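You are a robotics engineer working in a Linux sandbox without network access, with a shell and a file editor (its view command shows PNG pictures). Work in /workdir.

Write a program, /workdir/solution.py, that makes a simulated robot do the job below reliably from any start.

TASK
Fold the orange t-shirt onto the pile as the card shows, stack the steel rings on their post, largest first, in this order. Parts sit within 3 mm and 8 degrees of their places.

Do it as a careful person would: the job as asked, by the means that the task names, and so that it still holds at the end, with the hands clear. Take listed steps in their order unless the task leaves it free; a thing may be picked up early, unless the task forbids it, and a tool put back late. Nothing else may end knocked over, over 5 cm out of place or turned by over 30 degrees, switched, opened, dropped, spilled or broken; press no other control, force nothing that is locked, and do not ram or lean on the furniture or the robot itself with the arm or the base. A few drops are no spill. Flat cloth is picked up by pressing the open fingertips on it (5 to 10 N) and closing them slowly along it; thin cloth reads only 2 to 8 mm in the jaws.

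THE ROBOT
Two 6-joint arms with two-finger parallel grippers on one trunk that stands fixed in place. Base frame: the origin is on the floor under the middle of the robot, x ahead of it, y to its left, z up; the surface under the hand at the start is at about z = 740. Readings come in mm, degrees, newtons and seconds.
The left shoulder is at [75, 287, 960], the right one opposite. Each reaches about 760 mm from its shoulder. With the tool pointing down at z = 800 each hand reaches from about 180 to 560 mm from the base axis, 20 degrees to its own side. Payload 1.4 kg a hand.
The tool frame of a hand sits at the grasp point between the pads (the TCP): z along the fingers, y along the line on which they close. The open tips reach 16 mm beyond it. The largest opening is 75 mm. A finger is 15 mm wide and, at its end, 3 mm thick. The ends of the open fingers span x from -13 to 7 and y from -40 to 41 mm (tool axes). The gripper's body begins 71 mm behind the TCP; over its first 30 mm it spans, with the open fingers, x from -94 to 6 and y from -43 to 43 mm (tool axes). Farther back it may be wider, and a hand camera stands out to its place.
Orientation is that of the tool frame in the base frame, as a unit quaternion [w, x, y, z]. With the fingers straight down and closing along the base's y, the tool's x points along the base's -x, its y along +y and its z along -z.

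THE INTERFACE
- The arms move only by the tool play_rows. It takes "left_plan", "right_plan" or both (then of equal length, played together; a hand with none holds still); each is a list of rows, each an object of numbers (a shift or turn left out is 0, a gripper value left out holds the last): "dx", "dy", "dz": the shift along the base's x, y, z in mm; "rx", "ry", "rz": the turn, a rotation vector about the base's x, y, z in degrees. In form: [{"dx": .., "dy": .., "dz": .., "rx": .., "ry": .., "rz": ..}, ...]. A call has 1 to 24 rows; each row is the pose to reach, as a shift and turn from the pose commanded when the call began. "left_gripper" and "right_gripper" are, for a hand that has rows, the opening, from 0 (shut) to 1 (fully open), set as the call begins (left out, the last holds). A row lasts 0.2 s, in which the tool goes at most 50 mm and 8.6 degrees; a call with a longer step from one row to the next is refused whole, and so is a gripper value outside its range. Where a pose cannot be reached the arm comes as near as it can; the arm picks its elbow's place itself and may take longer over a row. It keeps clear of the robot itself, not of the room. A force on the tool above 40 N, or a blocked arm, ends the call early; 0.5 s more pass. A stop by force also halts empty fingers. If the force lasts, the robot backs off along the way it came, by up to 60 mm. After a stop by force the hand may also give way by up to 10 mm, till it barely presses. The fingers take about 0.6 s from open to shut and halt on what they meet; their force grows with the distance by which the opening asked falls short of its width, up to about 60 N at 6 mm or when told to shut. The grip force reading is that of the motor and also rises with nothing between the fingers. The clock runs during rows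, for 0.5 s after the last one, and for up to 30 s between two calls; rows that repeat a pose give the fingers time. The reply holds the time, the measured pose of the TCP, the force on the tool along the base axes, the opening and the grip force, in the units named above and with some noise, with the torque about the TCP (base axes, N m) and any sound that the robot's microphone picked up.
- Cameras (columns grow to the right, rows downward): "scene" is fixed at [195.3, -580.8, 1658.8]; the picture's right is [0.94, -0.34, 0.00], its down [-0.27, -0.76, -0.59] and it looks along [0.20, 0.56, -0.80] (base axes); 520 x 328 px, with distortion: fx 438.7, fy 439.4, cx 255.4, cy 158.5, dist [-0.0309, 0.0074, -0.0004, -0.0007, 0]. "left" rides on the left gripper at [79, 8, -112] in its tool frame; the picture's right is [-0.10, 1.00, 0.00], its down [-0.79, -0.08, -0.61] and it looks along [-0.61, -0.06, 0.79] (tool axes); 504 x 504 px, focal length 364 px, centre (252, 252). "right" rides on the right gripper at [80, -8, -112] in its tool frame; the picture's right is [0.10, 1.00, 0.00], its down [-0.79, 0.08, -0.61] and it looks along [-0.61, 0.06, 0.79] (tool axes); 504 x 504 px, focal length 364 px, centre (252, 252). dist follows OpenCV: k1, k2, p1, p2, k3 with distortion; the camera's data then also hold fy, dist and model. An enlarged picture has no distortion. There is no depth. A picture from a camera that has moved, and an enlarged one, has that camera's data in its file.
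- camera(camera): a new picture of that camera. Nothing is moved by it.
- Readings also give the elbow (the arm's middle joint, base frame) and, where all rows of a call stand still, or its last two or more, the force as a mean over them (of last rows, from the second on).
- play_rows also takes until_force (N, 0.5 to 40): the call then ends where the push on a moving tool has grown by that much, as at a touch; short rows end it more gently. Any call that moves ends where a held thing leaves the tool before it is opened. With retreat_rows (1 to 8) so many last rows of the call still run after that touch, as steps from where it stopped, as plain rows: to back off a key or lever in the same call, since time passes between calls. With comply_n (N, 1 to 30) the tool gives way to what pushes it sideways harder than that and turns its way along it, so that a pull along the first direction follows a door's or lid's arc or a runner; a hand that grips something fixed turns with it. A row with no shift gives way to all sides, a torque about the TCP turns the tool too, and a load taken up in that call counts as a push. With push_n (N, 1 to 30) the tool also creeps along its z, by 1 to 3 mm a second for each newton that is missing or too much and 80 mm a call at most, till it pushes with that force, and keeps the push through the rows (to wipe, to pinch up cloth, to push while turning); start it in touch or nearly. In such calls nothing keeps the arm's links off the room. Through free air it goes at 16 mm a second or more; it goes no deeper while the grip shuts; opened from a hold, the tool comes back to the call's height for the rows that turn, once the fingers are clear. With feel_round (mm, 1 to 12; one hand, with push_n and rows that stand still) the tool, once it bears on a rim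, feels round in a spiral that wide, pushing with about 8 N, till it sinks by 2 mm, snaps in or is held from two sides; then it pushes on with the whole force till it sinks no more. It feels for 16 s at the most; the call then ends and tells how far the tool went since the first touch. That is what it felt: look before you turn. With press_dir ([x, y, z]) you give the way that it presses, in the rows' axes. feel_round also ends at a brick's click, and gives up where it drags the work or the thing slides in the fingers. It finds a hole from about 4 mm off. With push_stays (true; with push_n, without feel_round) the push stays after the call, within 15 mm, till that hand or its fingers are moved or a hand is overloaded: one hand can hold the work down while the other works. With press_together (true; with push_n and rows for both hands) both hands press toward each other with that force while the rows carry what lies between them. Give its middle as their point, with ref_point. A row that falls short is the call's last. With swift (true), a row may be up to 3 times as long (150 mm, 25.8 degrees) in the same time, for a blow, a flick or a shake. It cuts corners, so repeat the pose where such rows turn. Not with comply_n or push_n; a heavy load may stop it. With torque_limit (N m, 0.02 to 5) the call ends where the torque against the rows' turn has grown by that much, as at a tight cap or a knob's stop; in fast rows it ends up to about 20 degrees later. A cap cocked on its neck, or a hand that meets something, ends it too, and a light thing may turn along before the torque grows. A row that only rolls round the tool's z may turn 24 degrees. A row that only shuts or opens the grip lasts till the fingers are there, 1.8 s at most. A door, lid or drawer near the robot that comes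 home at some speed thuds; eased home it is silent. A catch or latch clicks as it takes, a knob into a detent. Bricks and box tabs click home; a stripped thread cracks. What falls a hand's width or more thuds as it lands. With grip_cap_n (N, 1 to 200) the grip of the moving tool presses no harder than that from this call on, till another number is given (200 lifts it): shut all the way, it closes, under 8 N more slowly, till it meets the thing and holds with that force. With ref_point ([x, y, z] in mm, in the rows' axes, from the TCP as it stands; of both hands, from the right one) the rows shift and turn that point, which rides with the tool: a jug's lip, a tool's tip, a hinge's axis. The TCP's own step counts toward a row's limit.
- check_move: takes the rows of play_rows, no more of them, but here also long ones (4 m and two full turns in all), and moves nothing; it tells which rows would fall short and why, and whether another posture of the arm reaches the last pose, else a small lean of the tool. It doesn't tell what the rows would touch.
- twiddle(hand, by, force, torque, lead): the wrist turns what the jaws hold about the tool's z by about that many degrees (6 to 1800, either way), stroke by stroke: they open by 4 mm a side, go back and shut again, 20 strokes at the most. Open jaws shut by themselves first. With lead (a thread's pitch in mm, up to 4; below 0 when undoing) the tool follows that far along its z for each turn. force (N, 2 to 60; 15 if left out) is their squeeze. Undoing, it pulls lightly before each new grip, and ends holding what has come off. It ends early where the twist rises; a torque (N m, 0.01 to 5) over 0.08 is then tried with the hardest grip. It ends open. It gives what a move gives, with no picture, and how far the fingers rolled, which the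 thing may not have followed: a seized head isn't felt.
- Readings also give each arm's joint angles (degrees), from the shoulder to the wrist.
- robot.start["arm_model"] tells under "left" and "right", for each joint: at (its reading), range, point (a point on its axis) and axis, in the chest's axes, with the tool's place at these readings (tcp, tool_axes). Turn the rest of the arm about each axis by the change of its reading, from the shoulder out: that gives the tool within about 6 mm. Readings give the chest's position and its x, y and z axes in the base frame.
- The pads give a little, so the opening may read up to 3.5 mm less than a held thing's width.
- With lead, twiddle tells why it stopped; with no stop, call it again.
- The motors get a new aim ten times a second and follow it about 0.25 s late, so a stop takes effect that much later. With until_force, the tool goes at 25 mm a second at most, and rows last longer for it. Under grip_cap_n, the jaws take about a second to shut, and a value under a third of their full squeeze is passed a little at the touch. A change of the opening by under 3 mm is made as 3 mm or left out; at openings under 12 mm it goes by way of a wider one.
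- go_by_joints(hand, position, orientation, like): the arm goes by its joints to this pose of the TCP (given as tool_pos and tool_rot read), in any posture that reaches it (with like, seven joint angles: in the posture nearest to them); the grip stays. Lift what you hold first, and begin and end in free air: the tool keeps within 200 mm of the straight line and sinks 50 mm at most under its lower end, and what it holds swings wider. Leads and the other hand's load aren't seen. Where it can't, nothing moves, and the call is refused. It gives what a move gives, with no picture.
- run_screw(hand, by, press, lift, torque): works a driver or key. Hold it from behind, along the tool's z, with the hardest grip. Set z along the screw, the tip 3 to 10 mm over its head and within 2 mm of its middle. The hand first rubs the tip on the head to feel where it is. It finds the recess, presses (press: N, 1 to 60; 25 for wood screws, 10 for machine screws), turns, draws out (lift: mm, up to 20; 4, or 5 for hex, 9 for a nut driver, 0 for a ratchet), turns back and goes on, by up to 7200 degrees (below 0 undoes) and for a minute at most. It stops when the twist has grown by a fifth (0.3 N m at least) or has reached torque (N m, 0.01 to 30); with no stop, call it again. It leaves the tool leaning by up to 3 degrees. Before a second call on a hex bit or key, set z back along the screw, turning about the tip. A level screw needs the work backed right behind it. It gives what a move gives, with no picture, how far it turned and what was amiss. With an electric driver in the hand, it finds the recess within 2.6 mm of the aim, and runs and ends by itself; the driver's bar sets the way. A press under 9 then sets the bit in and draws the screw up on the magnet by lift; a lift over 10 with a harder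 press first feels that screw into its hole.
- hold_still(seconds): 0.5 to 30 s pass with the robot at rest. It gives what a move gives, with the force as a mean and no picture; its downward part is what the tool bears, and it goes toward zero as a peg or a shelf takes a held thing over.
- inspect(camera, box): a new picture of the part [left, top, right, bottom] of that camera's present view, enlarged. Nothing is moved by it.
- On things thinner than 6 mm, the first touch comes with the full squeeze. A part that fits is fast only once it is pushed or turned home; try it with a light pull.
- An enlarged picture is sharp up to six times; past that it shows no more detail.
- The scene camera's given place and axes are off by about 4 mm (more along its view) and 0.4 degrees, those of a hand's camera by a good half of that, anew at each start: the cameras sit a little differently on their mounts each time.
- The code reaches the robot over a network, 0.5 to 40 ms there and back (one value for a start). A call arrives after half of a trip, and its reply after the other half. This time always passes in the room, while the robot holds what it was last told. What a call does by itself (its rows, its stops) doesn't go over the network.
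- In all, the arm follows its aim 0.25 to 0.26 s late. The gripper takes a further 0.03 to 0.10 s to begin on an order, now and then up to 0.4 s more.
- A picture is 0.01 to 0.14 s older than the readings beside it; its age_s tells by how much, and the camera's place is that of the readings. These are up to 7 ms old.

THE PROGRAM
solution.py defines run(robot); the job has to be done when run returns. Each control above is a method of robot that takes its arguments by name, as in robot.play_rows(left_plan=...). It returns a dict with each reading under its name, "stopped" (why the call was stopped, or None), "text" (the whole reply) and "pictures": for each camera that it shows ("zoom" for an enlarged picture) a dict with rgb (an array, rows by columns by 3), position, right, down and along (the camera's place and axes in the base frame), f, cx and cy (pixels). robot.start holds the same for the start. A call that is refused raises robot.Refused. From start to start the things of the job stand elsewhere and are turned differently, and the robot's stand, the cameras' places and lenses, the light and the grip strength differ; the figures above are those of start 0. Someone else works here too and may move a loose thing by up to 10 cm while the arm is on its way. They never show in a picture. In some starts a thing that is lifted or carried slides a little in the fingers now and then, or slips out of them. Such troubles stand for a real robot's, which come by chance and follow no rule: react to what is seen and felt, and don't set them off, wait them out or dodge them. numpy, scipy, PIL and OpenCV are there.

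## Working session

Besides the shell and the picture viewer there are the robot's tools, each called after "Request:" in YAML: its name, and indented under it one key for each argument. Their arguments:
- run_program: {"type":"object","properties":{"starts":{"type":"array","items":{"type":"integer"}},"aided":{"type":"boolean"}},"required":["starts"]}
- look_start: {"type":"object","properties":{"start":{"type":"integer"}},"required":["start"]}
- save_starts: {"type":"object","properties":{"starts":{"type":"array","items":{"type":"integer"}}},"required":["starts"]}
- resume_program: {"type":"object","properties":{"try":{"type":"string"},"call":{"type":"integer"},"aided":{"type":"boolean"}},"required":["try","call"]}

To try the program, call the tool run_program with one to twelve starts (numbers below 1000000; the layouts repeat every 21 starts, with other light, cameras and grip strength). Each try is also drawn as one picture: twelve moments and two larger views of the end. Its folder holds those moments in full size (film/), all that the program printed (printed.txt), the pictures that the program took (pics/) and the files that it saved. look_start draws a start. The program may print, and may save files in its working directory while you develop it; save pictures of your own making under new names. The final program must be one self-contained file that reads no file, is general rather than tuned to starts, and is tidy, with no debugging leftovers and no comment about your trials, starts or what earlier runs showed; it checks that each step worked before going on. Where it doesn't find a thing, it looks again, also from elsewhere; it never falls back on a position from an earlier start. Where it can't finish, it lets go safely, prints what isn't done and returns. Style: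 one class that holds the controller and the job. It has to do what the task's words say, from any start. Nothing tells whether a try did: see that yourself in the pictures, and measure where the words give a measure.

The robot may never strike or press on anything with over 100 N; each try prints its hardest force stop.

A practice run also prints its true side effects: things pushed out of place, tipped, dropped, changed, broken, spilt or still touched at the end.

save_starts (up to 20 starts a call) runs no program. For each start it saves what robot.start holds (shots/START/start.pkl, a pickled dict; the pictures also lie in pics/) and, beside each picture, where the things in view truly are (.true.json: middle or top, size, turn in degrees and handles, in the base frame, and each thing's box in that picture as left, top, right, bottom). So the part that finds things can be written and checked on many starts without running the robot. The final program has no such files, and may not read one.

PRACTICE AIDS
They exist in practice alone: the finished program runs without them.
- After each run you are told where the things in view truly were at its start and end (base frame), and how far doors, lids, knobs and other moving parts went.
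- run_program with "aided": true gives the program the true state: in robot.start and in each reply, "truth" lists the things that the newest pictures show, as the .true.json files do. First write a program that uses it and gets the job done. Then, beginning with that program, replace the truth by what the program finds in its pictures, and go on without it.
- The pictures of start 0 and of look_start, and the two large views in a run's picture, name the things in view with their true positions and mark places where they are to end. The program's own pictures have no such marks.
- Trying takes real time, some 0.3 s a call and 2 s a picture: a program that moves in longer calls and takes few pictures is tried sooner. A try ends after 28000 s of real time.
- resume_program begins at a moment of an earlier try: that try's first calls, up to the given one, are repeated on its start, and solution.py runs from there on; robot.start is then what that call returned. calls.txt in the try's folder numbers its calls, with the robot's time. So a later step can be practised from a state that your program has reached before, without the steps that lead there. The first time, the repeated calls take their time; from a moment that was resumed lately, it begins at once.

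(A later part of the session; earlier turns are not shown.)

```bash
cd /workdir; cat src/35_fold.py
```

```text
    # ---------------------------------------------------------- folding

    def overview(self, y):
        """A picture of the table's left side from high up, with the left hand's camera."""
        self.travel({'left': (vec(375, y, 1045), turn([0, -10, 0]) @ attitude(90, 0, -27))}, 0, hold=1, point=TCP)
        self.settle(['left'], 4, 1)
        return self.corrected(self.look('left'), *self.skew)

    def scene(self):
        rows, columns = self.robot.start['pictures']['scene']['rgb'].shape[:2]
        return self.look('scene', (0, 0, columns, rows))

    def find_shirt(self):
        """Finds the spread shirt, and from its known shape how the left camera truly sits."""
        self.travel({hand: (vec(200, 520 * SIDE[hand], 1000), attitude(50 * SIDE[hand])) for hand in HANDS}, 0)
        scene = self.scene()
        rough, score = self.locate(scene, SHIRT, TABLE + 3)
        self.skew = np.zeros((2, 3))
        view = self.overview(rough[1] / 2 + 125 if score > 0.3 else 250)
        pose, score = self.locate(view, SHIRT, TABLE + 3)
        if score < 0.4:
            raise Unfinished('the spread shirt was not found')
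        views = [view, scene] if apart(pose, rough) < 60 else [view]
        self.shirt, self.skew = self.fit_outline(views, SHIRT, TABLE + 3, [pose, rough])

    def follow_shirt(self):
        view = self.overview(self.shirt[1] / 2 + 125)
        self.shirt = self.fit_outline([view], SHIRT, TABLE + 3, [self.shirt], 30)[0]
        return view

    def measure(self, pose, size, height, aside):
        """Pose and size of the folded shirt that lies about here, and its rim."""
        view = self.overview(pose[1] + aside)
        points = self.ground(view, self.rim(view), TABLE + height)
        points = points[(points[:, 1] > self.pile[1] + 135) & (points[:, 0] < 715) & (points[:, 0] > 140)]
        if len(points) < 200:
            raise Unfinished('the shirt was lost from sight')
        return *self.fit_box(points, pose[2], size), points

    def pinch(self, hands, width, slide, force, steps):
        """Shuts the jaws, which bear on the cloth, in steps while the hands slide on by so much."""
        starts = {hand: self.aim(hand) for hand in hands}
        for share in np.linspace(0, 1, steps + 1)[1:]:
            self.follow({hand: [(self.at_level(hand, place + slide * share) + (slide[2] / steps - 1) * UP, rot)]
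                         for hand, (place, rot) in starts.items()}, width * (1 - share), int(share),
                        give=LEVEL, force=force * (SLIDING * unit(flat(slide)) - UP))
        if max(self.opening(hand) for hand in hands) > 14:
            self.grip(hands, 0, 2)
        return [hand for hand in hands if self.opening(hand) > 1.4]

    def turn_in(self, side, edge, slant, fold, lean, arch, bulge, level):
        """Pinches an edge of the spread shirt, which faces the hem by a slant, and lays it over a fold."""
        hand, width = 'left', 30
        origin, axes = self.frame(self.shirt)
        along, out = axes[:, 0], side * axes[:, 1]
        cos, sin = np.cos(np.radians(slant)), np.sin(np.radians(slant))
        border, beyond, onward = origin + edge[0] * along + edge[1] * out, cos * out - sin * along, -cos * out - sin * along

        def rot(share):
            return turn(along * side * lean * share) @ attitude(self.shirt[2] + side * slant * (1 - 2 * share))

        place = border - beyond * (2 + width / 2)
        self.travel({hand: (place + 85 * UP, rot(0))}, width, give=LEVEL)
        self.move({hand: (place + 26 * UP, rot(0))}, pace=20, hold=1, give=LEVEL)
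        self.settle([hand], 4, 1)
        place += beyond * (self.edge_near(self.look(hand), border + 3 * UP, beyond, half=30) or 0)
        self.touch_down({hand: (place + 2 * UP, rot(0))}, 5, LEVEL)
        if not self.pinch([hand], width, -beyond * width / 2, 5, 2):
            return False
        start, reach = place - beyond * width / 2, edge[1] - cos * (2 + width) - fold
        end = origin + (edge[0] + sin * (18 + width)) * along + (fold - reach + 3) * out
        path = []
        for share in np.linspace(0, 1, 6 + int(reach / 10))[1:]:
            rise, way = np.sin(np.pi * share), (1 - np.cos(np.pi * share)) / 2
            path.append((start + (end - start) * way - bulge * rise ** 2 * along
                         + (2 + (level - 2) * way + arch * rise) * UP, rot(share)))
        self.follow({hand: path}, give=LEVEL)
        held = self.opening(hand) > 0.8
        self.let_go([hand], onward, 24, 55, 4)
        return held

    def fold_side(self, side):
        o = self.o
        return self.turn_in(side, CUFF, 29, o['e'], o['lean'], o['arch'], o['bulge'], 16 + 3 * side)

    def let_go(self, hands, onward, width, wipe, rise):
        """Opens the jaws and draws them away low, so that the trailing finger smooths out the pinch."""
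        self.grip(hands, width)
        ways = [(onward * wipe + UP * rise) * k / 4 for k in (1, 2, 3)]
        ways += [onward * wipe + UP * (rise + more) for more in (8, 33, 73)]
        self.follow({hand: [(self.aim(hand)[0] + way, self.aim(hand)[1]) for way in ways] for hand in hands},
                    give=(1.2, 1.2, 2))

    def shove(self, start, end, spin=0.0, force=8):
        """Slides and spins the cloth on the table under the left hand's open fingertips."""
        hand = 'left'
        yaw = (self.bearing(hand, start) + self.bearing(hand, end) - spin) / 2
        if abs(spin) < 45:
            yaw = max(yaw - 70, -90 - spin / 2)
        self.travel({hand: (flat(start) + (TABLE + 90) * UP, attitude(yaw))}, OPEN, give=LEVEL)
        self.move({hand: (flat(start) + (TABLE + 45) * UP, attitude(yaw))}, pace=25, give=LEVEL)
        self.touch_down({hand: (flat(start) + (TABLE + 5) * UP, attitude(yaw))}, force, LEVEL)
        count = int(max(abs(spin) / 8, apart(start, end) / 14)) + 1
        path = [(self.at_level(hand, start + (end - start) * share) - UP, attitude(yaw + spin * share))
                for share in np.linspace(0, 1, count + 1)[1:]]
        drag = SLIDING * flat(end - start) / max(apart(start, end), abs(spin) * 0.65, 1)
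        self.follow({hand: path}, hold=1, give=LEVEL, force=force * (drag - UP))
        self.move({hand: (flat(self.pose(hand)[0]) + (TABLE + 90) * UP, None)}, pace=30, give=LEVEL)

    def pair(self, pose, ahead, height, spread, tilt=0.0, pitch=29.0):
        """Poses for both hands side by side, their jaws closing along a frame's x."""
        origin, axes = self.frame(pose)
        return {hand: (origin + axes @ place, axes @ turn([0, lean, 0]) @ attitude(-90 * SIDE[hand], 0, back))
                for hand, *place, lean, back in zip(HANDS, *np.broadcast_arrays(ahead, spread, height, tilt, pitch))}

    def trailing(self, pose, ahead, height, spread, pitch):
        """How far each hand can lean over forward here, without being pitched by more than this."""
        tilts = np.arange(self.o['t1'], -11, -5)
        return vec(*(next((tilt for tilt in tilts if self.can_reach(
            hand, *self.pair(pose, ahead, height, spread, tilt, pitch)[hand], self.bend + 1)), tilts[-1])
            for hand in HANDS))

    def carry(self, pairs, **options):
        return self.follow({hand: [pair[hand] for pair in pairs] for hand in HANDS}, give=LEVEL, **options)

    def corner(self, hand, edge, half, level, facing=1):
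        """Where this hand should hold the end of a cloth that lies about at a frame: along and across it."""
        view, (origin, axes), flip = self.look(hand), self.frame(edge), vec(facing, SIDE[hand])
        along, across = np.arange(-55, 125), np.arange(half + 55, half - 75, -1)
        points = np.dstack(np.meshgrid(along * flip[0], across * flip[1], level + 4, indexing='ij'))
        cloth = self.sample(self.cloth(view), self.project(view, origin + points @ axes.T)) > 0.5
        if not 0.1 < cloth.mean() < 0.9:
            return vec(0, half - GRIP_IN) * flip
        cloth[-1], cloth[:, -1] = True, True
        ends, sides = along[cloth.argmax(0)], across[cloth.argmax(1)]
        end = np.clip(np.percentile(ends[:-1], 20), -55, 55)
        side = max(np.median(sides[abs(along - end - 48) < 18]) - GRIP_IN, across[-12])
        return vec(min(np.median(ends[abs(across - side) < 10]), end + 25), side) * flip

    def take_edge(self, edge, half, facing, width, tilt, inside, force, slide):
        """Takes an end of the cloth by its corners; the outer finger of each hand gathers it.

        Gives where the hands hold it, along and across, and at what level they have met the table."""
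        cos, sin = np.cos(np.radians(tilt)), np.sin(np.radians(tilt))
        spots, hands = {hand: vec(0, SIDE[hand] * (half - GRIP_IN), 4) for hand in HANDS}, HANDS

        def poses(height):
            ends, sides, levels = np.transpose(list(spots.values()))
            both = self.pair(edge, ends + facing * (inside + width / 2 * cos), levels + height + width / 2 * sin,
                             sides, -facing * tilt)
            return {hand: both[hand] for hand in hands}

        for hand, target in poses(91).items():
            self.travel({hand: target}, width, give=LEVEL)
        for _ in range(3):
            self.move(poses(34), width, pace=20, hold=1, give=LEVEL)
            self.settle(hands, 4, 1)
            for hand in hands:
                spots[hand][:2] = self.corner(hand, edge, half, spots[hand][2], facing)
            for last in (False, True):
                done, astray = self.touch_down(poses(0), force, LEVEL), 0
                for hand in hands if done else ():
                    tip = self.pose(hand)[0]
                    spots[hand][2] = np.clip(tip[2] - TABLE - width / 2 * sin - 2, -6, 16)
                    if not last:
                        spots[hand][1] = self.corner(hand, edge, half, spots[hand][2], facing)[1]
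                        astray = max(astray, abs(spots[hand][1] - self.local(edge, tip)[1]))
                if last or done and astray < 8:
                    break
                self.move(poses(36), pace=12, give=LEVEL)
            way = self.frame(edge)[1] @ vec(facing * cos, 0, -0.6 * sin) * width / 2 * slide
            holding = self.pinch(hands, width, way, force, int(width / 16))
            hands = [hand for hand in hands if hand not in holding]
            if not hands:
                return np.transpose([self.local(edge, self.pose(hand)[0]).tolist() + [spots[hand][2]] for hand in HANDS])
            self.grip(hands, width + 6)
            self.move_by(hands, 30 * UP, pace=15, give=LEVEL)
            width += 6
        self.let_go(HANDS, FREE, width, 0, 20)
        return None

    def fold_hem(self, hem, half):
        """Lifts the hem, which draws the collar within reach, and lays it on the shoulders."""
        o = self.o
        width, tilt, inside, force = o['hem']
        held = self.take_edge(hem, half, 1, width, tilt, inside, force, o['slide'])
        if held is None:
            return False
        (ends, sides, levels), lift, taken = held, 280, width + inside
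        spread = sides + (2, -2)
        self.carry([self.pair(hem, ends + (taken + 10 - ends) * share, levels + 3 + lift * share, spread,
                              -tilt + (tilt - 25) * share) for share in np.linspace(0, 1, 11)[1:]])
        shoulders = LENGTH - 196
        end, leaf = shoulders - o['short'], 190 - taken
        spine, last = end - leaf, self.trailing(hem, end + 25, 22, spread, 44)
        path = [self.pair(hem, (taken + 10) * (1 - share) + spine * share, levels + lift + (leaf - lift) * share,
                          spread, -25) for share in (0.25, 0.5, 0.75, 1)]
        path += [self.pair(hem, spine + leaf * np.sin(a), levels + 22 + (leaf - 22) * np.cos(a) ** 1.5, spread,
                           -25 + (last + 25) * a / 1.3) for a in np.linspace(0, 0.9, 8)[1:]]
        self.carry(path + [self.pair(hem, end - 30, levels + 62, spread, last)], hold=1)
        ends, sides = np.transpose([self.corner(hand, self.ahead(hem, shoulders), half, level, -1)
                                    for hand, level in zip(HANDS, levels)])
        spread = sides.mean() + vec(0.5, -0.5) * np.clip(np.ptp(sides), np.ptp(spread) - 2, np.ptp(spread) + 6)
        ends = end + ends.mean() + np.clip(ends - ends.mean(), -6, 6)
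        self.carry([self.pair(hem, ends - back, levels + height, spread, last)
                    for back, height in ((20, 54), (10, 44), (3, 33), (0, 24))])
        self.let_go(HANDS, self.frame(hem)[1][:, 0], 26, 44, o['rise'])
        return True

    def left_behind(self, hand, edge, reach):
        """What share of the table under a lifted hand is still covered with cloth."""
        view, (origin, axes) = self.look(hand), self.frame(edge)
        along, across = np.meshgrid(np.arange(4, reach, 2), np.arange(35, 80, 2) * SIDE[hand])
        points = origin + np.dstack([along, across, 5 + 0 * along]) @ axes.T
        return self.sample(self.cloth(view), self.project(view, points)).mean()

    def turn_over(self, fold, length, half):
        """Hangs the packet from its fold and lays it on the pile, collar first."""
        o = self.o
        width, tilt, inside, force = o['top']
        held = self.take_edge(fold, half, -1, width, tilt, inside, force, 0.4)
        if held is None:
            return False
        (ends, sides, levels), taken = held, inside + width
        hang, spread, back = length - taken, sides + (2, -2), -taken - 70
        self.carry([self.pair(fold, ends - 4 * k, levels + 6 + 22 * k, spread, tilt) for k in (1, 2, 3)], hold=1)
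        self.carry([self.pair(fold, ends - 12 + (back + 12 - ends) * share, 76 + (hang + 10) * share, spread,
                              tilt + (-30 - tilt) * share ** 1.5) for share in np.linspace(0, 1, 10)[1:]])
        spread = spread - spread.mean()
        far = PILE[0] / 2 + o['drag']
        here, there = self.ahead(fold, back), self.ahead(self.pile, far)
        pitch = vec(np.interp(self.pile[1], (-230, -130), (42, 30)), 29)
        self.carry([self.pair(here + (there - here) * share, 0, hang + 86, spread, -30, 29 + (pitch - 29) * share)
                    for share in (1 - np.cos(np.linspace(0, np.pi, 19)[1:])) / 2], hold=3)
        end, start = max(taken - length / 2, 198 - self.pile[0]), hang + 42 - o['dip']
        path = [self.pair(self.pile, far, height, spread, -30, pitch) for height in np.linspace(hang + 86, start, 5)[1:]]
        for rest in np.linspace(1, 0, 19)[1:]:
            ahead = end + (far - end) * rest ** 1.6
            tilt = np.interp(self.pile[0] + ahead, (200, 232, 285, 340), (20, 2, -18, -30))
            path.append(self.pair(self.pile, ahead, 42 + o['low'] + (start - 42 - o['low']) * rest ** 1.15, spread, tilt, pitch))
        self.carry(path)
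        self.let_go(HANDS, -self.frame(self.pile)[1][:, 0], o['open'], 4, 20)
        return True

    def ahead(self, pose, distance):
        return pose + distance * vec(*self.frame(pose)[1][:2, 0], 0)

    def fold_shirt(self):
        self.bend, o = 52, self.o
        self.find_shirt()
        for side in (-1, 1):
            for _ in range(3):
                if self.fold_side(side):
                    break
                self.follow_shirt()
            if side < 0:
                self.follow_shirt()
        strip, size, _ = self.measure(self.ahead(self.shirt, LENGTH / 2), STRIP, 5, 5)
        hem = self.ahead(strip, -size[0] / 2)
        way = vec(235 - hem[0], max(-75, min(140 - hem[1], 0)), 0)
        press = self.frame(self.ahead(hem, 228))[0]
        self.shove(press, press + way)
        strip, size, _ = self.measure(strip + way, STRIP, 5, 5)
        self.fold_hem(self.ahead(strip, -size[0] / 2), size[1] / 2)
        self.park('right')
        packet, size, _ = self.measure(strip, PILE, 10, 35)
        for tried in range(3):
            spin = -1.15 * packet[2] if tried else 192 * np.sign(packet[2]) - packet[2]
            place = vec(o['x'], 215, TABLE)
            if tried and abs(packet[2]) < 10 and abs(packet[0] - place[0]) < 35:
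                break
            self.shove(self.frame(packet)[0], place, spin, 10)
            packet, size, rim = self.measure(flat(place), PILE, 10, 35)
        ends = np.percentile(self.local(packet, rim)[:, 0], (2, 95))
        self.turn_over(self.ahead(packet, ends[1]), ends[1] - ends[0], size[1] / 2)
        self.bend = 35
```

```bash
cd /workdir; cat src/40_rings.py
```

```text
    # ---------------------------------------------------------- seeing rings

    @staticmethod
    def ring_edges(centre, size, eye, rot=np.eye(3), count=48):
        """The rim and the hole on a ring's top face, and its lower rim where it faces the eye."""
        toward = (eye - centre) @ rot
        bearing = np.arctan2(toward[..., 1:2], toward[..., :1])
        whole = np.linspace(0, 2 * np.pi, count, endpoint=False)
        angle = bearing + np.r_[whole, whole[::2], np.linspace(-1, 1, count // 4)]
        radius = np.repeat([size / 2, HOLE / 2, size / 2], [count, count // 2, count // 4])
        level = np.repeat([THICK / 2, -THICK / 2], [count + count // 2, count // 4]) + 0 * angle
        points = np.stack([radius * np.cos(angle), radius * np.sin(angle), level], -1)
        tangents = np.stack([-np.sin(angle), np.cos(angle), 0 * angle], -1)
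        return centre[..., None, :] + points @ rot.T, tangents @ rot.T

    def fit_ring(self, view, size, guesses, spread):
        """The best of the guessed centres, refined: centre, tilt, and how well it fits."""
        scores = self.evidence(view, self.grain(view), *self.ring_edges(guesses, size, view['eye']))

        def outline(x):
            return self.traced(view, *self.ring_edges(x[:3], size, view['eye'], turn([*x[3:], 0]), 96))

        x, share = self.snap(self.tones(view), outline, np.r_[guesses[scores.argmax()], 0, 0],
                             spread, (6, 3, 2, 2), 0.03)
        return x[:3], x[3:], share

    @staticmethod
    def blueness(view):
        rgb = cv2.GaussianBlur(view['rgb'], (0, 0), 0.7)
        return (rgb[..., 2] - rgb[..., 0]) / (rgb[..., 2] + rgb[..., 0] + 30)

    def rough_plate(self, view):
        """Centre and turn of the largest blue patch on the table that is about the plate's size."""
        count, labels, stats, _ = cv2.connectedComponentsWithStats(
            cv2.morphologyEx((self.blueness(view) > 0.25).astype(np.uint8), cv2.MORPH_CLOSE, np.ones((5, 5))))
        for i in 1 + np.argsort(-stats[1:, 4]):
            points = self.ground(view, np.argwhere(labels == i)[:, ::-1], PLATE_TOP)[:, :2]
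            centre, sides, angle = cv2.minAreaRect(points.astype(np.float32))
            if np.abs(vec(*sides) - PLATE).max() < 12:
                return vec(*centre, PLATE_TOP), angle
        return None

    def fit_plate(self, view, centre, axes, doubt):
        """The post's foot, the plate's axes and how well they fit, all as this camera reads them."""
        run = np.linspace(-0.47, 0.47, 30)[:, None]
        ways = [turn([0, 0, 90 * k])[:, 0] for k in range(4)]
        points = PLATE * np.vstack([run * way + np.cross(way, UP) / 2 for way in ways])
        tangents = np.repeat(ways, len(run), 0)

        def outline(x):
            rot = turn(x[3:]) @ axes
            return self.traced(view, x[:3] + points @ rot.T, tangents @ rot.T)

        x, share = self.snap(self.blueness(view), outline, np.r_[centre, 0, 0, 0],
                             vec(15, 15, 10, doubt, doubt, 2 * doubt), (36, 16, 6, 3, 2), 0.05, falling=True)
        return x[:3], turn(x[3:]) @ axes, share

    def rings_in(self, view, plate):
        """What looks like a loose ring in a view from above, each with the clutter around it."""
        rgb, places, seen = self.from_above(view, view['rgb'], TABLE + THICK, (300, 790), (-540, 200))
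        grain = self.grain(dict(rgb=rgb)) * seen[..., None]
        x, y = np.meshgrid(*[np.arange(-36, 37)] * 2)
        double, radii = 2 * np.arctan2(y, x), np.arange(13, 33)

        def circle(radius):
            band = np.exp(-2 * (np.hypot(x, y) - radius) ** 2)
            return sum(cv2.filter2D(grain[..., k], -1, band * part(double) / band.sum())
                       for k, part in enumerate((np.cos, np.sin)))

        scores = np.dstack([circle(radius) for radius in radii]) + 0.4 * circle(HOLE / 2)[..., None]
        best, rings = scores.max(2) * (apart(places, plate) > 38), []
        while best.max() > 0.6:
            peak = np.unravel_index(best.argmax(), best.shape)
            size = min(RINGS, key=lambda size: abs(np.log(size / 2 / radii[scores[peak].argmax()])))
            rings.append(dict(centre=places[peak] - UP * THICK / 2, size=size, score=best.max()))
            best[apart(places, places[peak]) < size / 2 + 12] = 0
        clutter = self.clutter(rgb, places, seen, plate, rings)
        for ring in rings:
            others = apart(clutter, ring['centre']) > ring['size'] / 2 + 2
            ring['clutter'] = clutter[others] - flat(ring['centre'])
        return rings

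    @staticmethod
    def clutter(rgb, places, seen, plate, rings):
        """Points on all that isn't bare table, each at the height that it may reach."""
        tone = np.log(cv2.GaussianBlur(rgb, (0, 0), 2) + 10)
        tone -= np.median(tone[seen & (places[..., 0] > 430) & (places[..., 0] < 680)], axis=0)
        odd = ((np.ptp(tone, axis=2) > 0.13) | (tone.mean(2) < -1.0)) & seen
        tops = TALL * cv2.morphologyEx(odd.astype(np.uint8), cv2.MORPH_OPEN, np.ones((9, 9)))
        known = [(ring['centre'], ring['size'] / 2, TABLE + THICK) for ring in rings]
        known += [(plate, 40, PLATE_TOP), (plate, RINGS[0] / 2, PLATE_TOP + 36), (plate, 7, PLATE_TOP + POST)]
        for centre, radius, _ in known:
            tops[apart(places, centre) < radius + 18] = 0
        for centre, radius, top in known:
            tops[apart(places, centre) < radius] = top
        points = np.dstack([places[..., :2], tops])[::5, ::5].reshape(-1, 3)
        return points[points[:, 2] > 0]

    def survey(self, viewpoints):
        """Looks over the post and the rings with the right hand's camera."""
        self.park('left')
        views = []
        for x, y in viewpoints:
            self.travel({'right': (vec(x, y, 975), attitude(0))}, 0, hold=1)
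            view = self.look('right')
            plate = self.rough_plate(view)
            views.append((view, plate))
            self.plate = self.plate or plate
        self.loose = [] if self.plate is None else [
            ring for view, plate in views for ring in self.rings_in(view, (plate or self.plate)[0])]

    # --------------------------------------------------------- stacking rings

    def room(self, place, rot, width, clutter):
        """The least gap between the hand, with its fingertips at a place, and what stands around."""
        shell = [(x, side * (width / 2 + 3 + 0.3 * back), 16 - back) for back in np.linspace(0, 87, 8)
                 for x in (7, -3 - 0.45 * back, -13 - 0.93 * back) for side in (1, -1)]
        shell += [(x, y, -71) for x in (-94, -44, 6) for y in (-25, 0, 25)]
        shell += [(x, y, z) for x in (30, 62, 98) for y in (-26, 0, 26) for z in (-95, -130)]
        points = place + (shell - TIP) @ rot.T
        centre, axes = self.frame(self.pile)
        pile = [centre + axes @ (u, v, TALL + 10 - TABLE) for u in np.linspace(-125, 125, 26)
                for v in np.linspace(-105, 105, 22)]
        things = np.vstack([clutter, pile])
        things = things[apart(things, place) < 200]
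        gaps = np.maximum(apart(points[:, None], things), points[:, None, 2] - things[:, 2])
        return gaps.min(initial=100)

    def grasp_for(self, hand, centre, size, clutter, leans=LEANS, bend=48):
        """Room, lean and attitude of the most upright grasp that the hand has room for."""
        place, bearing, best = flat(centre) + (TABLE + 3) * UP, self.bearing(hand, centre), None
        for lean in leans:
            for swing in (0, 20, -20, 40, -40, 60, -60, 80, -80, 100, -100):
                rot = attitude(bearing + swing, 0, lean)
                if self.can_reach(hand, place, rot, bend):
                    grasp = self.room(place, rot, min(size + 22, OPEN), clutter), lean, rot
                    if grasp[0] > 12:
                        return grasp
                    best = grasp if best is None or grasp[0] > best[0] + 2 else best
        return best

    def best_grasp(self, ring):
        """Hand, lean and attitude for taking a ring; the right hand, upright, if it can."""
        clutter, options = ring['clutter'] + flat(ring['centre']), []
        for hand in ('right', 'left'):
            grasp = (self.grasp_for(hand, ring['centre'], ring['size'], clutter)
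                     or self.grasp_for(hand, ring['centre'], ring['size'], clutter, LEANS[-2:], 36))
            if grasp:
                options.append((grasp[1] + 10 * (hand == 'left') + 5 * max(12 - grasp[0], 0), hand, *grasp[1:]))
            if options and options[0][0] < 10:
                break
        if not options:
            raise Unfinished('a ring lies out of reach')
        return min(options, key=lambda option: option[0])[1:]

    def ring_near(self, hand, size, centre, span):
        """The ring of this size that lies on the table about here, as the hand's camera sees it."""
        steps = np.linspace(-span, span, 2 * span // 3 * 2 + 1)
        guesses = flat(centre) + [(x, y, TABLE + THICK / 2) for x in steps for y in steps]
        found, _, share = self.fit_ring(self.look(hand), size, guesses, vec(6, 6, 5, 4, 4))
        return found if share > 0.5 and abs(found[2] - TABLE - THICK / 2) < 26 else None

    def rise(self, hand):
        self.move({hand: (flat(self.aim(hand)[0]) + CARRY * UP, None)}, pace=25)

    def holds(self, hand, size):
        return abs(self.opening(hand) - size + 1.5) < 3.5

    @staticmethod
    def tips_for(centre, lean, rot, height=0):
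        """Where the fingertips hold a ring on the table, or the place this high on their way to it."""
        low = flat(centre + rot @ (TIP - (-4 + 0.12 * lean, 0, 12))) + (TABLE + 0.17 * lean) * UP
        return low + rot[:, 2] * height / rot[2, 2]

    def pick_ring(self, ring):
        """Takes a ring off the table, looking at it on the way down. Gives the hand and its lean."""
        size = ring['size']
        for _ in range(3):
            hand, lean, rot = self.best_grasp(ring)
            self.park('right' if hand == 'left' else 'left')
            self.travel({hand: (self.tips_for(ring['centre'], lean, rot, CARRY - TABLE), rot)},
                        min(size + 22, OPEN), hold=1)
            centre = self.ring_near(hand, size, ring['centre'], 45)
            if centre is None:
                return None
            ring['centre'] = centre
            if self.can_reach(hand, self.tips_for(centre, lean, rot), rot):
                break
        self.move({hand: (self.tips_for(centre, lean, rot, 32), rot)}, pace=25, hold=1)
        self.settle([hand], 5, 1)
        centre = self.ring_near(hand, size, centre, 18)
        if centre is not None:
            self.touch_down({hand: (self.tips_for(centre, lean, rot), rot)}, 2)
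            self.grip([hand], 0, 2)
            if not self.holds(hand, size):
                self.grip([hand], min(size + 22, OPEN), 2)
        self.rise(hand)
        return (hand, lean) if self.holds(hand, size) else None

    def bring_near(self, ring, hand, lean):
        """Puts the held ring down left of the pile, where the right hand can take it upright."""
        size = ring['size']
        tops = [(other['centre'], TABLE + THICK) for other in self.loose if other['size'] != size]
        clutter = np.array([flat(centre) + (x, y, top) for centre, top in tops + [(self.plate[0], TALL)]
                            for x in (-30, 0, 30) for y in (-30, 0, 30)])
        spots = [vec(x, self.pile[1] + y, TABLE + THICK / 2)
                 for x in range(280, 440, 30) for y in range(165, 320, 30)]
        for spot in sorted(spots, key=lambda spot: apart(spot, self.plate[0])):
            if apart(clutter, spot).min() < 60:
                continue
            down = self.grasp_for(hand, spot, size, clutter, [lean])
            up = self.grasp_for('right', spot, size, clutter, [0], 56)
            if down and up and min(down[0], up[0]) > 12:
                break
        else:
            raise Unfinished('no free place to take a ring afresh')
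        place, rot = self.tips_for(spot, lean, down[2]), down[2]
        self.travel({hand: (flat(place) + CARRY * UP, rot)})
        if not self.holds(hand, size):
            return False
        self.move({hand: (place + 25 * UP, rot)}, pace=25)
        self.touch_down({hand: (place, rot)}, 2)
        self.grip([hand], min(size + 22, OPEN), 2)
        self.rise(hand)
        ring.update(centre=spot, clutter=clutter - flat(spot))
        return True

    def sight_post(self):
        """Finds the post from close by, in the attitude in which the rings will go onto it."""
        foot, angle = self.plate
        grasps = (self.grasp_for('right', foot, RINGS[0], np.zeros((0, 3)), [0], bend) for bend in (56, 48, 36))
        rot = next(filter(None, grasps), (0, 0, attitude(self.bearing('right', foot))))[2]
        self.travel({'right': (flat(foot) + CARRY * UP, rot)}, OPEN, hold=1)
        foot, angle = self.rough_plate(self.look('right')) or self.plate
        self.move({'right': (foot + (POST + 14) * UP, rot)}, pace=25, hold=1)
        view = self.look('right', CLOSE_UP)
        foot, angle = self.rough_plate(view) or (foot, angle)
        foot, axes, share = self.fit_plate(view, foot, turn([0, 0, angle]), 4)
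        self.rise('right')
        if share < 0.6:
            raise Unfinished('the post was not found')
        self.plate, self.post = (foot, angle), (foot, axes, rot)

    def sight_hole(self, size):
        """The lower mouth of the held ring's hole in the tool, the way from it to the post's top,
        and the ring's tilt against the plate."""
        view = self.look('right', CLOSE_UP)
        tcp, rot = self.pose('right', point=TCP)
        foot, axes, plate_share = self.fit_plate(view, *self.post[:2], 1.5)
        guesses = tcp + [(x, y, z) for x in range(-22, 12) for y in range(-4, 5) for z in range(0, 26)] @ rot.T
        centre, tilt, ring_share = self.fit_ring(view, size, guesses, vec(4, 4, 4, 5, 5))
        if min(plate_share, ring_share) < 0.4:
            return None
        normal = turn([*tilt, 0])[:, 2]
        mouth = centre - normal * THICK / 2
        level = turn(np.degrees(np.cross(axes[:, 2], UP)))
        self.post = foot, axes, self.post[2]
        return ((mouth - tcp) @ rot, level @ (foot + POST * axes[:, 2] - mouth),
                np.degrees(np.cross(normal, axes[:, 2])))

    def line_up(self, size, rot):
        """Brings the held ring's hole just over the post, by sight. Gives the gap that is left."""
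        hand, mouth = 'right', vec(-5, 0, 18)
        self.move({hand: (self.post[0] + (POST + 18) * UP, rot)}, pace=20, point=mouth, hold=1)
        for tried in range(8):
            seen = self.sight_hole(size) if self.holds(hand, size) else None
            if seen is None:
                return None
            mouth, way, tilt = seen
            if tried and -11 < way[2] and np.hypot(*way[:2]) < 1 + 0.15 * tried:
                return -way[2]
            if not tried and np.linalg.norm(tilt) > 3:
                rot = turn(tilt * min(1, 10 / np.linalg.norm(tilt))) @ rot
            place = self.pose(hand, point=mouth)[0] + way + (6 if tried else 8) * UP
            self.goal[hand] = self.solve(hand, place, rot, self.goal[hand], mouth)
            self.alight([hand])
        return None

    def thread_ring(self, size, seat):
        """Lowers the held ring over the post and leaves it at its seat."""
        hand, (foot, _, rot) = 'right', self.post
        self.travel({hand: (flat(foot) + CARRY * UP, rot)})
        for _ in range(4):
            gap = self.line_up(size, rot) if self.holds(hand, size) else None
            if gap is not None:
                self.nudge(hand, -(gap + 18) * UP)
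                seen = self.sight_hole(size) if self.holds(hand, size) else None
                if seen is not None and seen[1][2] > 7 and np.hypot(*seen[1][:2]) < 3.5:
                    self.nudge(hand, flat(seen[1]) - max(POST - seat - seen[1][2], 1) * UP, 8)
                    self.grip([hand], min(size + 16, OPEN), 2)
            self.rise(hand)
            if not self.holds(hand, size):
                break

    def is_stacked(self, size, seat):
        """Whether a ring of this size lies level on the post at its seat."""
        foot, axes, rot = self.post
        self.move({'right': (foot + (POST + 28) * UP, rot)}, OPEN, hold=1)
        view = self.look('right', CLOSE_UP)
        foot, axes, _ = self.fit_plate(view, foot, axes, 1.5)
        place = foot + (seat + THICK / 2) * axes[:, 2]
        guesses = place + [(x, y, 0) for x in range(-3, 4) for y in range(-3, 4)]
        centre, _, share = self.fit_ring(view, size, guesses, vec(3, 3, 3, 3, 3))
        self.rise('right')
        return share > 0.45 and np.linalg.norm(centre - place) < 6

    def stack_ring(self, size, seat):
        def promise(ring):
            return ring['score'] - 0.3 * sum(apart(ring['centre'], place) < 30 for place in self.missed)

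        ring = max((ring for ring in self.loose if ring['size'] == size), key=promise, default=None)
        if ring is None:
            return False
        self.missed.append(ring['centre'])
        for _ in range(3):
            grasp = self.pick_ring(ring)
            if grasp is None:
                return False
            if grasp == ('right', 0):
                self.thread_ring(size, seat)
                if not self.holds('right', size):
                    return self.is_stacked(size, seat)
            if not self.bring_near(ring, *grasp):
                return False
        return False

    def stack_rings(self):
        viewpoints = [[(400, -80), (400, -260)], [(430, -170), (370, 0), (380, -330)]]
        for tried in range(2):
            if self.plate is None:
                self.survey(viewpoints[tried])
        if self.plate is None:
            raise Unfinished('the post was not found')
        self.sight_post()
        for count, size in enumerate(RINGS):
            self.missed = []
            for tried in range(6):
                if self.stack_ring(size, count * THICK):
                    break
                self.survey(viewpoints[tried % 2])
            else:
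                raise Unfinished(f'the {size:.0f} mm ring is not on the post')
            self.loose = [ring for ring in self.loose if ring['size'] != size]
```

```bash
cd /workdir; cat dev/base.py dev/c.py dev/c1.py dev/r2.py mkc.sh mk.sh ed.py grid.py lib.py fk.py
```

```text
# ---------------------------------------------------------------- dev
import os,sys,time,pickle
np.set_printoptions(precision=1, suppress=True, linewidth=170)
A=vec; rv=turn
def quiet(): sys.stdout=open('log.txt','w',buffering=1)
def startno(): return int(os.getcwd().split('start')[1].split('_')[0])
def save(name,rgb): cv2.imwrite(name,np.ascontiguousarray(rgb[...,::-1]))
def proj(pic,P):
    d=np.atleast_2d(P)-pic['position']
    z=d@pic['along']; x=d@pic['right']/z; y=d@pic['down']/z
    if 'dist' in pic:
        k1,k2,p1,p2,k3=pic['dist']; r2=x*x+y*y; g=1+k1*r2+k2*r2**2+k3*r2**3
        x,y=x*g+2*p1*x*y+p2*(r2+2*x*x),y*g+p1*(r2+2*y*y)+2*p2*x*y
    return np.c_[pic['f']*x+pic['cx'],pic.get('fy',pic['f'])*y+pic['cy']]
class Dev(Job):
    n=0; t0=time.time()
    def call(s,name,**a):
        r=Job.call(s,name,**a); s.n+=1
        if r.get('stopped'): print('STOP',s.n,r['stopped'])
        ex={k:v for k,v in r.items() if not k.startswith(('left_','right_','chest','stop','hardest')) and 'joints allow' not in k and 'own' not in k and k not in('clock','text','pictures','truth','arm_model','taken')}
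        if ex: print('NOTE',s.n,str(ex)[:300])
        return r
    def cam(s,c): return s.call('camera',camera=c)['pictures'][c]
    def zoom(s,box,c='scene'): return s.call('inspect',camera=c,box=[int(b) for b in box])['pictures']['zoom']
    def tcp(s,h): return np.array(s.state[h+'_tool_pos'],float)
    def truth(s,name):
        for t in s.state.get('truth',[]):
            if t['name']==name: return t
    def log(s,tag,h='left'):
        st=s.state; p,R=s.pose(h); g,G=s.pose(h,s.goal[h])
        print(f"[{s.n}] {tag} t={st['clock']} rt={time.time()-s.t0:.0f} tip={p} err={p-g} {turn_of(R@G.T)} z={R[:,2].round(2).tolist()} F={st[h+'_force']} o={st[h+'_opening']}",flush=True)
    def check(s,name):
        d={k:v for k,v in s.__dict__.items() if k!='robot'}; d['state']={k:v for k,v in s.state.items() if k!='pictures'}
        pickle.dump(d,open(f'ck_{name}.pkl','wb')); print('CHECK',name,s.n)
    @classmethod
    def resume(c,robot,path):
        s=c.__new__(c); s.__dict__.update(pickle.load(open(path,'rb'))); s.robot=robot; s.state.update(robot.start); return s
class C(Dev):
    k=0; tag=''
    def T(s):
        t=s.truth('orange t-shirt'); s.lastT=t or getattr(s,'lastT',None); return s.lastT
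    def tl(s,pose=None):
        t=s.T(); P=np.array(t['own_corners']+[t['neck']],float)
        if pose is not None: P[:,:2]=s.local(pose,P)
        return (P-[0,0,740]).astype(int).tolist(),'top',t['top_z']-740
    def keep(s,name,view):
        s.k+=1; pickle.dump(dict(view,rgb=view['rgb'].astype(np.uint8),truth=s.state.get('truth'),poses={h:s.pose(h) for h in HANDS},shirt=s.shirt,pile=s.pile),open(f'v{s.k:03d}_{name}.pkl','wb'))
    def look(s,c,box=None):
        v=Job.look(s,c,box); s.keep(s.tag+c,v); return v
    def snapshot(s,name,hands=HANDS):
        ims=[s.cam(h)['rgb'][:330] for h in hands]; save(name+'.png',np.vstack(ims)[::-1,::-1])
    def top(s,view,name,z,xs=(150,710),ys=(0,450),base=740,marks=()):
        im=s.from_above(view,view['rgb'],z,xs,ys)[0].clip(0,255).astype(np.uint8).copy()
        for pose,outline in marks:
            o,ax=s.frame(pose); P=o[:2]+outline@ax[:2,:2].T-[xs[0],ys[0]]; cv2.polylines(im,[np.int32(P[:,::-1])],True,(0,0,255),1)
        im=im[::-1,::-1].copy(); cv2.putText(im,f"top {s.T()['top_z']-base:.0f}",(5,len(im)-8),0,.9,(0,0,255),2); save(name+'.png',im)
    no=0
    def overview(s,y):
        v=Job.overview(s,y); s.top(v,f'o{s.no}',748); print(f'o{s.no}',*s.tl()); s.no+=1; return v
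    def follow_shirt(s):
        v=Job.follow_shirt(s); P=s.local(s.shirt,s.ground(v,s.rim(v),745)); P=P[(P[:,1]<0)&(P[:,1]>-200)]
        print('  shirt',s.shirt,'fold',[int(-P[abs(P[:,0]-u)<8,1].min(initial=0)) for u in (20,140,260,340,400)]); return v
    def measure(s,*a):
        p,z,r=Job.measure(s,*a); P=s.local(p,r); P=P[abs(P[:,1])<190]
        us=np.linspace(-z[0]/2+20,z[0]/2-35,5)
        print('  box',p,z,'ends',np.percentile(P[:,0],(1,99)),'L',[int(P[abs(P[:,0]-u)<8,1].max(initial=0)) for u in us],'R',[int(-P[abs(P[:,0]-u)<8,1].min(initial=0)) for u in us]); return p,z,r
    def edge_near(s,*a,**k):
        r=Job.edge_near(s,*a,**k); print('  edge',r if r is None else round(r,1),end=''); return r
    def take_edge(s,*a):
        r=Job.take_edge(s,*a); s.snapshot(s.tag+'0'); print('  held',r if r is None else np.array(r).round().tolist(),*s.tl(a[0])); return r
    def brief(s,tag,hands):
        print(f'  [{s.n}] {tag} t={s.state["clock"]} rt={time.time()-s.t0:.0f}',*[f"| {s.pose(h)[0]} e{s.miss(h)} z{s.pose(h)[1][:2,2].round(1)} Fz{s.state[h+'_force'][2]} o{s.opening(h)}" for h in hands])
    def touch_down(s,t,*a,**k):
        r=Job.touch_down(s,t,*a,**k); s.brief('down',t); return r
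    def pinch(s,t,*a):
        if s.tag in('h','t'): s.snapshot(s.tag+'p')
        r=Job.pinch(s,t,*a); s.brief('shut',t)
        return r
    def corner(s,*a):
        r=Job.corner(s,*a); print('  corner',r,end=''); return r
    def shove(s,*a):
        Job.shove(s,*a); print('  shoved',a)
    def fold_hem(s,hem,*a):
        s.check('hem'); s.tag='h'; s.ref=hem; r=Job.fold_hem(s,hem,*a); s.tag=''; return r
    def turn_over(s,*a):
        s.check('turn'); s.tag='t'; s.ref=s.pile; s.ref0=a[0]; print('  turn',a); r=Job.turn_over(s,*a); s.tag=''; return r
    def carry(s,*a,**k):
        r=Job.carry(s,*a,**k); s.brief('carried',HANDS)
        if len(a[0])==3 and s.tag=='t': s.snapshot('tl'); print('  lifted',*s.tl(s.ref0))
        if len(a[0])==9 and s.tag=='t': s.snapshot('tm')
        if k.get('hold')==3: save('hang.png',s.scene()['rgb'].astype(np.uint8)); s.snapshot('t1'); print('  hang',*s.tl(s.ref))
        return r
    def let_go(s,hands,*a):
        s.brief('laid',hands)
        if len(hands)==2: s.snapshot(s.tag+'2'); print('  laid',*s.tl(s.ref))
        Job.let_go(s,hands,*a)
        if len(hands)==2: s.snapshot(s.tag+'3'); print('  freed',*s.tl(s.ref))
    def left_behind(s,*a):
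        r=Job.left_behind(s,*a); print('  behind',round(float(r),2)); return r
    def turn_in(s,side,edge,slant,*a):
        r=Job.turn_in(s,side,edge,slant,*a); s.cam('left'); print('  turned',side,edge,r,*s.tl(s.shirt)); return r
    def pat(s):
        o,ax=s.frame(s.pile); h='right'; s.park('left'); rot=attitude(s.pile[2])
        for u,v in ((60,0),(0,0),(-70,45),(-70,-45),(0,-45),(0,45),(65,45),(65,-45)):
            p=o+ax@(u,v,50)
            s.travel({h:(p+60*UP,rot)},OPEN); s.touch_down({h:(p,rot)},6,LEVEL); s.move({h:(p+60*UP,rot)},pace=30); s.cam(h); print('  pat',u,v,s.T()['top_z']-782)
    def pile_view(s,name):
        s.park('left')
        s.travel({'right':(A(s.pile[0]-10,s.pile[1]-55,1010),turn([0,-10,0])@attitude(-90,0,-33))},OPEN,hold=1,point=TCP); s.tag=name; v=s.look('right'); s.tag=''
        return v
    def result(s,name='res'):
        v=s.pile_view(name); x,y=s.pile[:2].astype(int); s.top(v,name,800,(x-170,x+170),(y-170,y+170),782)
        t=s.T(); print('RESULT rect',s.local(s.pile,np.array(t['corners'])).astype(int).tolist(),'own',*s.tl(s.pile))
    def side_view(s):
        x,y=s.pile[:2]; s.park('right'); s.travel({'left':(A(x,y+250,850),attitude(-90,0,25))},OPEN,hold=1); s.snapshot('side',['left'])
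def true_pile(b,robot):
    b.park('left'); b.travel({'right':(A(280,-235,1010),turn([0,-10,0])@attitude(-90,0,-33))},0,hold=1,point=TCP); b.tag='p0'; b.look('right'); b.tag=''
    t=max([t for t in b.state['truth']+robot.start['truth'] if t['name'].startswith('folded')],key=lambda t:t['centre'][2]); b.pile=A(*t['centre'][:2],t['yaw']+90)


import traceback
def run(robot):
    quiet(); b=C(robot); k=startno()//21%12
    b.o=dict(e=99,lean=30,bulge=20,arch=47,t1=30,x=325,
        hem=(38,3,-2,4),slide=(1,0.4)[k//6],short=62,rise=20,
        top=((40,5,-4,4),(54,5,-4,4),(46,0,4,5))[k%3],drag=(12,30)[k//3%2],dip=(15,5)[k//3%2],low=(20,32)[k%2],open=(50,75)[k//2%2]); print(b.o)
    try:
        true_pile(b,robot); print('pile',b.pile)
        try: b.fold_shirt()
        except Unfinished as e: print('UNFINISHED',e)
        b.result(); b.side_view()
    except Exception: print(traceback.format_exc())
H='right'
class R2(Dev):
    def keep(s,name,view): 
        s.k+=1; pickle.dump(dict(view,rgb=view['rgb'].astype(np.uint8),rot=s.pose(H)[1],truth=s.state.get('truth'),post=s.post,opening=s.opening(H)),open(f'v{s.k:03d}_{name}.pkl','wb'))
    def look(s,c,box=None):
        v=Job.look(s,c,box); s.keep('zoom' if box else c,v); return v
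    def tr(s,size): return [A(*t['centre'],t['tilt']) for t in s.state.get('truth',[]) if 'ring' in t['name'] and t['size'][0]==size]
    def survey(s,vp):
        Job.survey(s,vp); print('survey',s.plate,[(int(r['size']),r['centre'][:2].astype(int).tolist(),round(float(r['score']),2)) for r in s.loose])
    def fit_ring(s,v,size,*a):
        r=Job.fit_ring(s,v,size,*a); print(f'  ring v{s.k}',r[0],r[1],round(r[2],2),'true',s.tr(size)); return r
    def fit_plate(s,*a):
        r=Job.fit_plate(s,*a); print('  plate',r[0],np.degrees(r[1][:2,2]),round(r[2],2)); return r
    def sight_hole(s,size):
        r=Job.sight_hole(s,size)
        if r: t=s.tr(size); print('  HOLE mouth',r[0],'way',r[1],'tilt',r[2],'miss',s.miss(H),'F',s.state['right_force'],'TOP',t and t[0][:3]+r[1]-6*UP)
        return r
    def best_grasp(s,ring):
        r=Job.best_grasp(s,ring); print('PICK',ring['size'],ring['centre'],r[0],r[1],round((heading(r[2][:,1])-90-s.bearing(r[0],ring['centre'])+180)%360-180)); return r
    def pick_ring(s,ring):
        r=Job.pick_ring(s,ring); s.log(f'picked {r}',r[0] if r else H); return r
    def touch_down(s,t,*a,**k):
        Job.touch_down(s,t,*a,**k)
        for h in t: s.log('down',h)
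    def is_stacked(s,*a):
        r=Job.is_stacked(s,*a); s.log(f'STACKED {a} {r}',H); return r
def run(robot):
    quiet(); b=R2(robot); b.k=0
    b.park('left'); b.travel({H:(A(300,-200,990),attitude(0))},0); b.cam(H); T=b.state['truth']; b.cam('scene')
    t=max([t for t in T+b.state['truth']+robot.start['truth'] if t['name'].startswith('folded')],key=lambda t:t['centre'][2]); b.pile=(A(*t['centre'][:2],0),rv([0,0,t['yaw']+90]))
    try: b.stack_rings()
    except Unfinished as e: print('UNFINISHED',e)
#!/bin/bash
cd /workdir; ./mk.sh src/00_head.py src/10_motion.py src/20_sight.py src/30_cloth_sight.py src/35_fold.py src/40_rings.py dev/base.py dev/c.py "$@"
#!/bin/bash
cd /workdir; cat "$@" > solution.py; python3 -m py_compile solution.py
def sub(path,a,b,n=1):
    s=open(path).read(); assert s.count(a)>=1,(path,a); open(path,'w').write(s.replace(a,b) if n==0 else s.replace(a,b,n))
def cut(path,start,end,new):
    s=open(path).read(); i=s.index(start); j=s.index(end,i) if end else len(s); open(path,'w').write(s[:i]+new+s[j:])
H,M,V,S,F,R,C='src/00_head.py','src/10_motion.py','src/20_sight.py','src/30_cloth_sight.py','src/35_fold.py','src/40_rings.py','dev/c.py'
import sys,glob,cv2,numpy as np,re
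# grid.py runprefix names(,) cols scale
ds=sorted(glob.glob(f'runs/{sys.argv[1]}*'),key=lambda d:(d.split('_')[0],int(re.search(r'start(\d+)',d).group(1)))); ims=[]; sc=float(sys.argv[4]); cols=int(sys.argv[3])
for d in ds:
    for n in sys.argv[2].split(','):
        for f in sorted(glob.glob(f'{d}/{n}.png')):
            im=cv2.resize(cv2.imread(f),None,fx=sc,fy=sc,interpolation=cv2.INTER_AREA)
            cv2.putText(im,d[5:].replace('start','')+' '+f.split('/')[-1][:-4],(3,14),0,.45,(0,255,0),1); ims.append(im)
H=max(i.shape[0] for i in ims); W=max(i.shape[1] for i in ims)
ims=[np.pad(i,((0,H-i.shape[0]),(0,W-i.shape[1]),(0,0))) for i in ims]
while len(ims)%cols: ims.append(ims[0]*0)
cv2.imwrite('pics/m.png',np.vstack([np.hstack(ims[i:i+cols]) for i in range(0,len(ims),cols)]))
import cv2,numpy as np,glob,pickle,importlib.util,re,json,ast
np.set_printoptions(precision=1,suppress=True,linewidth=170)
spec=importlib.util.spec_from_file_location('sol','/workdir/solution.py'); S=importlib.util.module_from_spec(spec); spec.loader.exec_module(S)
globals().update({k:v for k,v in vars(S).items() if not k.startswith('__')})
class R0: start=pickle.load(open('/workdir/shots/0/start.pkl','rb'))
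J=S.Job(R0)
def camview(h,q):
    tcp,rot=J.chain(h,q)[:2]; sg=SIDE[h]
    ax=rot@np.array([[-.1*sg,1,0],[-.79,-.08*sg,-.61],[-.61,-.06*sg,.79]]).T
    return dict(eye=tcp+rot@[79,8*sg,-112],axes=ax,f=364,centre=np.array([251.5,251.5]),on_hand=True,rgb=np.zeros((504,504,3)),pivot=tcp)
import cv2
def pic(s,c):
    if c=='scene':
        p=dict(st['pictures']['scene']); return p
    j=s.j; tcp,rot=s.p[c]; sg=S.SIDE[c]
    ax=rot@np.array([[-.1*sg,1,0],[-.79,-.08*sg,-.61],[-.61,-.06*sg,.79]]).T; eye=tcp+rot@[79,8*sg,-112]
    im=np.full((504,504,3),190,np.uint8); v=dict(eye=eye,axes=ax,f=364,centre=np.array([251.5,251.5]))
    t=[t for t in st['truth'] if t['name']=='orange t-shirt'][0]; C=np.array(t['own_corners']); o=(C[0]+C[1])/2; yaw=S.heading(t['neck']-o)
    s.nb=getattr(s,'nb',0)+(c=='left' and tcp[2]>1000)
    out=S.SHIRT if s.nb<3 else S.BOX*[440,185]+[220,0] if s.nb<5 else S.BOX*[225,185]+[170,-70]
    uv=np.dstack(np.meshgrid(np.arange(504.),np.arange(504.))); G=j.ground(v,uv,743); P=j.local([o[0],o[1],yaw],G)
    m=cv2.fillPoly(np.zeros((1000,1000),np.uint8),[np.int32(out+300)],1); m=cv2.remap(m,np.float32(P[...,0]+300),np.float32(P[...,1]+300),0)
    im[m>0]=(230,120,50)
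    return dict(rgb=im,position=eye,right=ax[:,0],down=ax[:,1],along=ax[:,2],f=364,cx=252,cy=252)
R.camera=lambda s,camera: dict(s.st,stopped=None,pictures={camera:pic(s,camera)})
R.inspect=lambda s,camera,box: dict(s.st,stopped=None,pictures={'zoom':pic(s,camera)})
pr=R.play_rows
def play(s,**a):
    r=pr(s,**a)
    for h in S.HANDS:
        if h+'_gripper' in a: s.st[h+'_opening']=r[h+'_opening']=max(3,75*a[h+'_gripper'])
    return dict(r,text='')
R.play_rows=play
```

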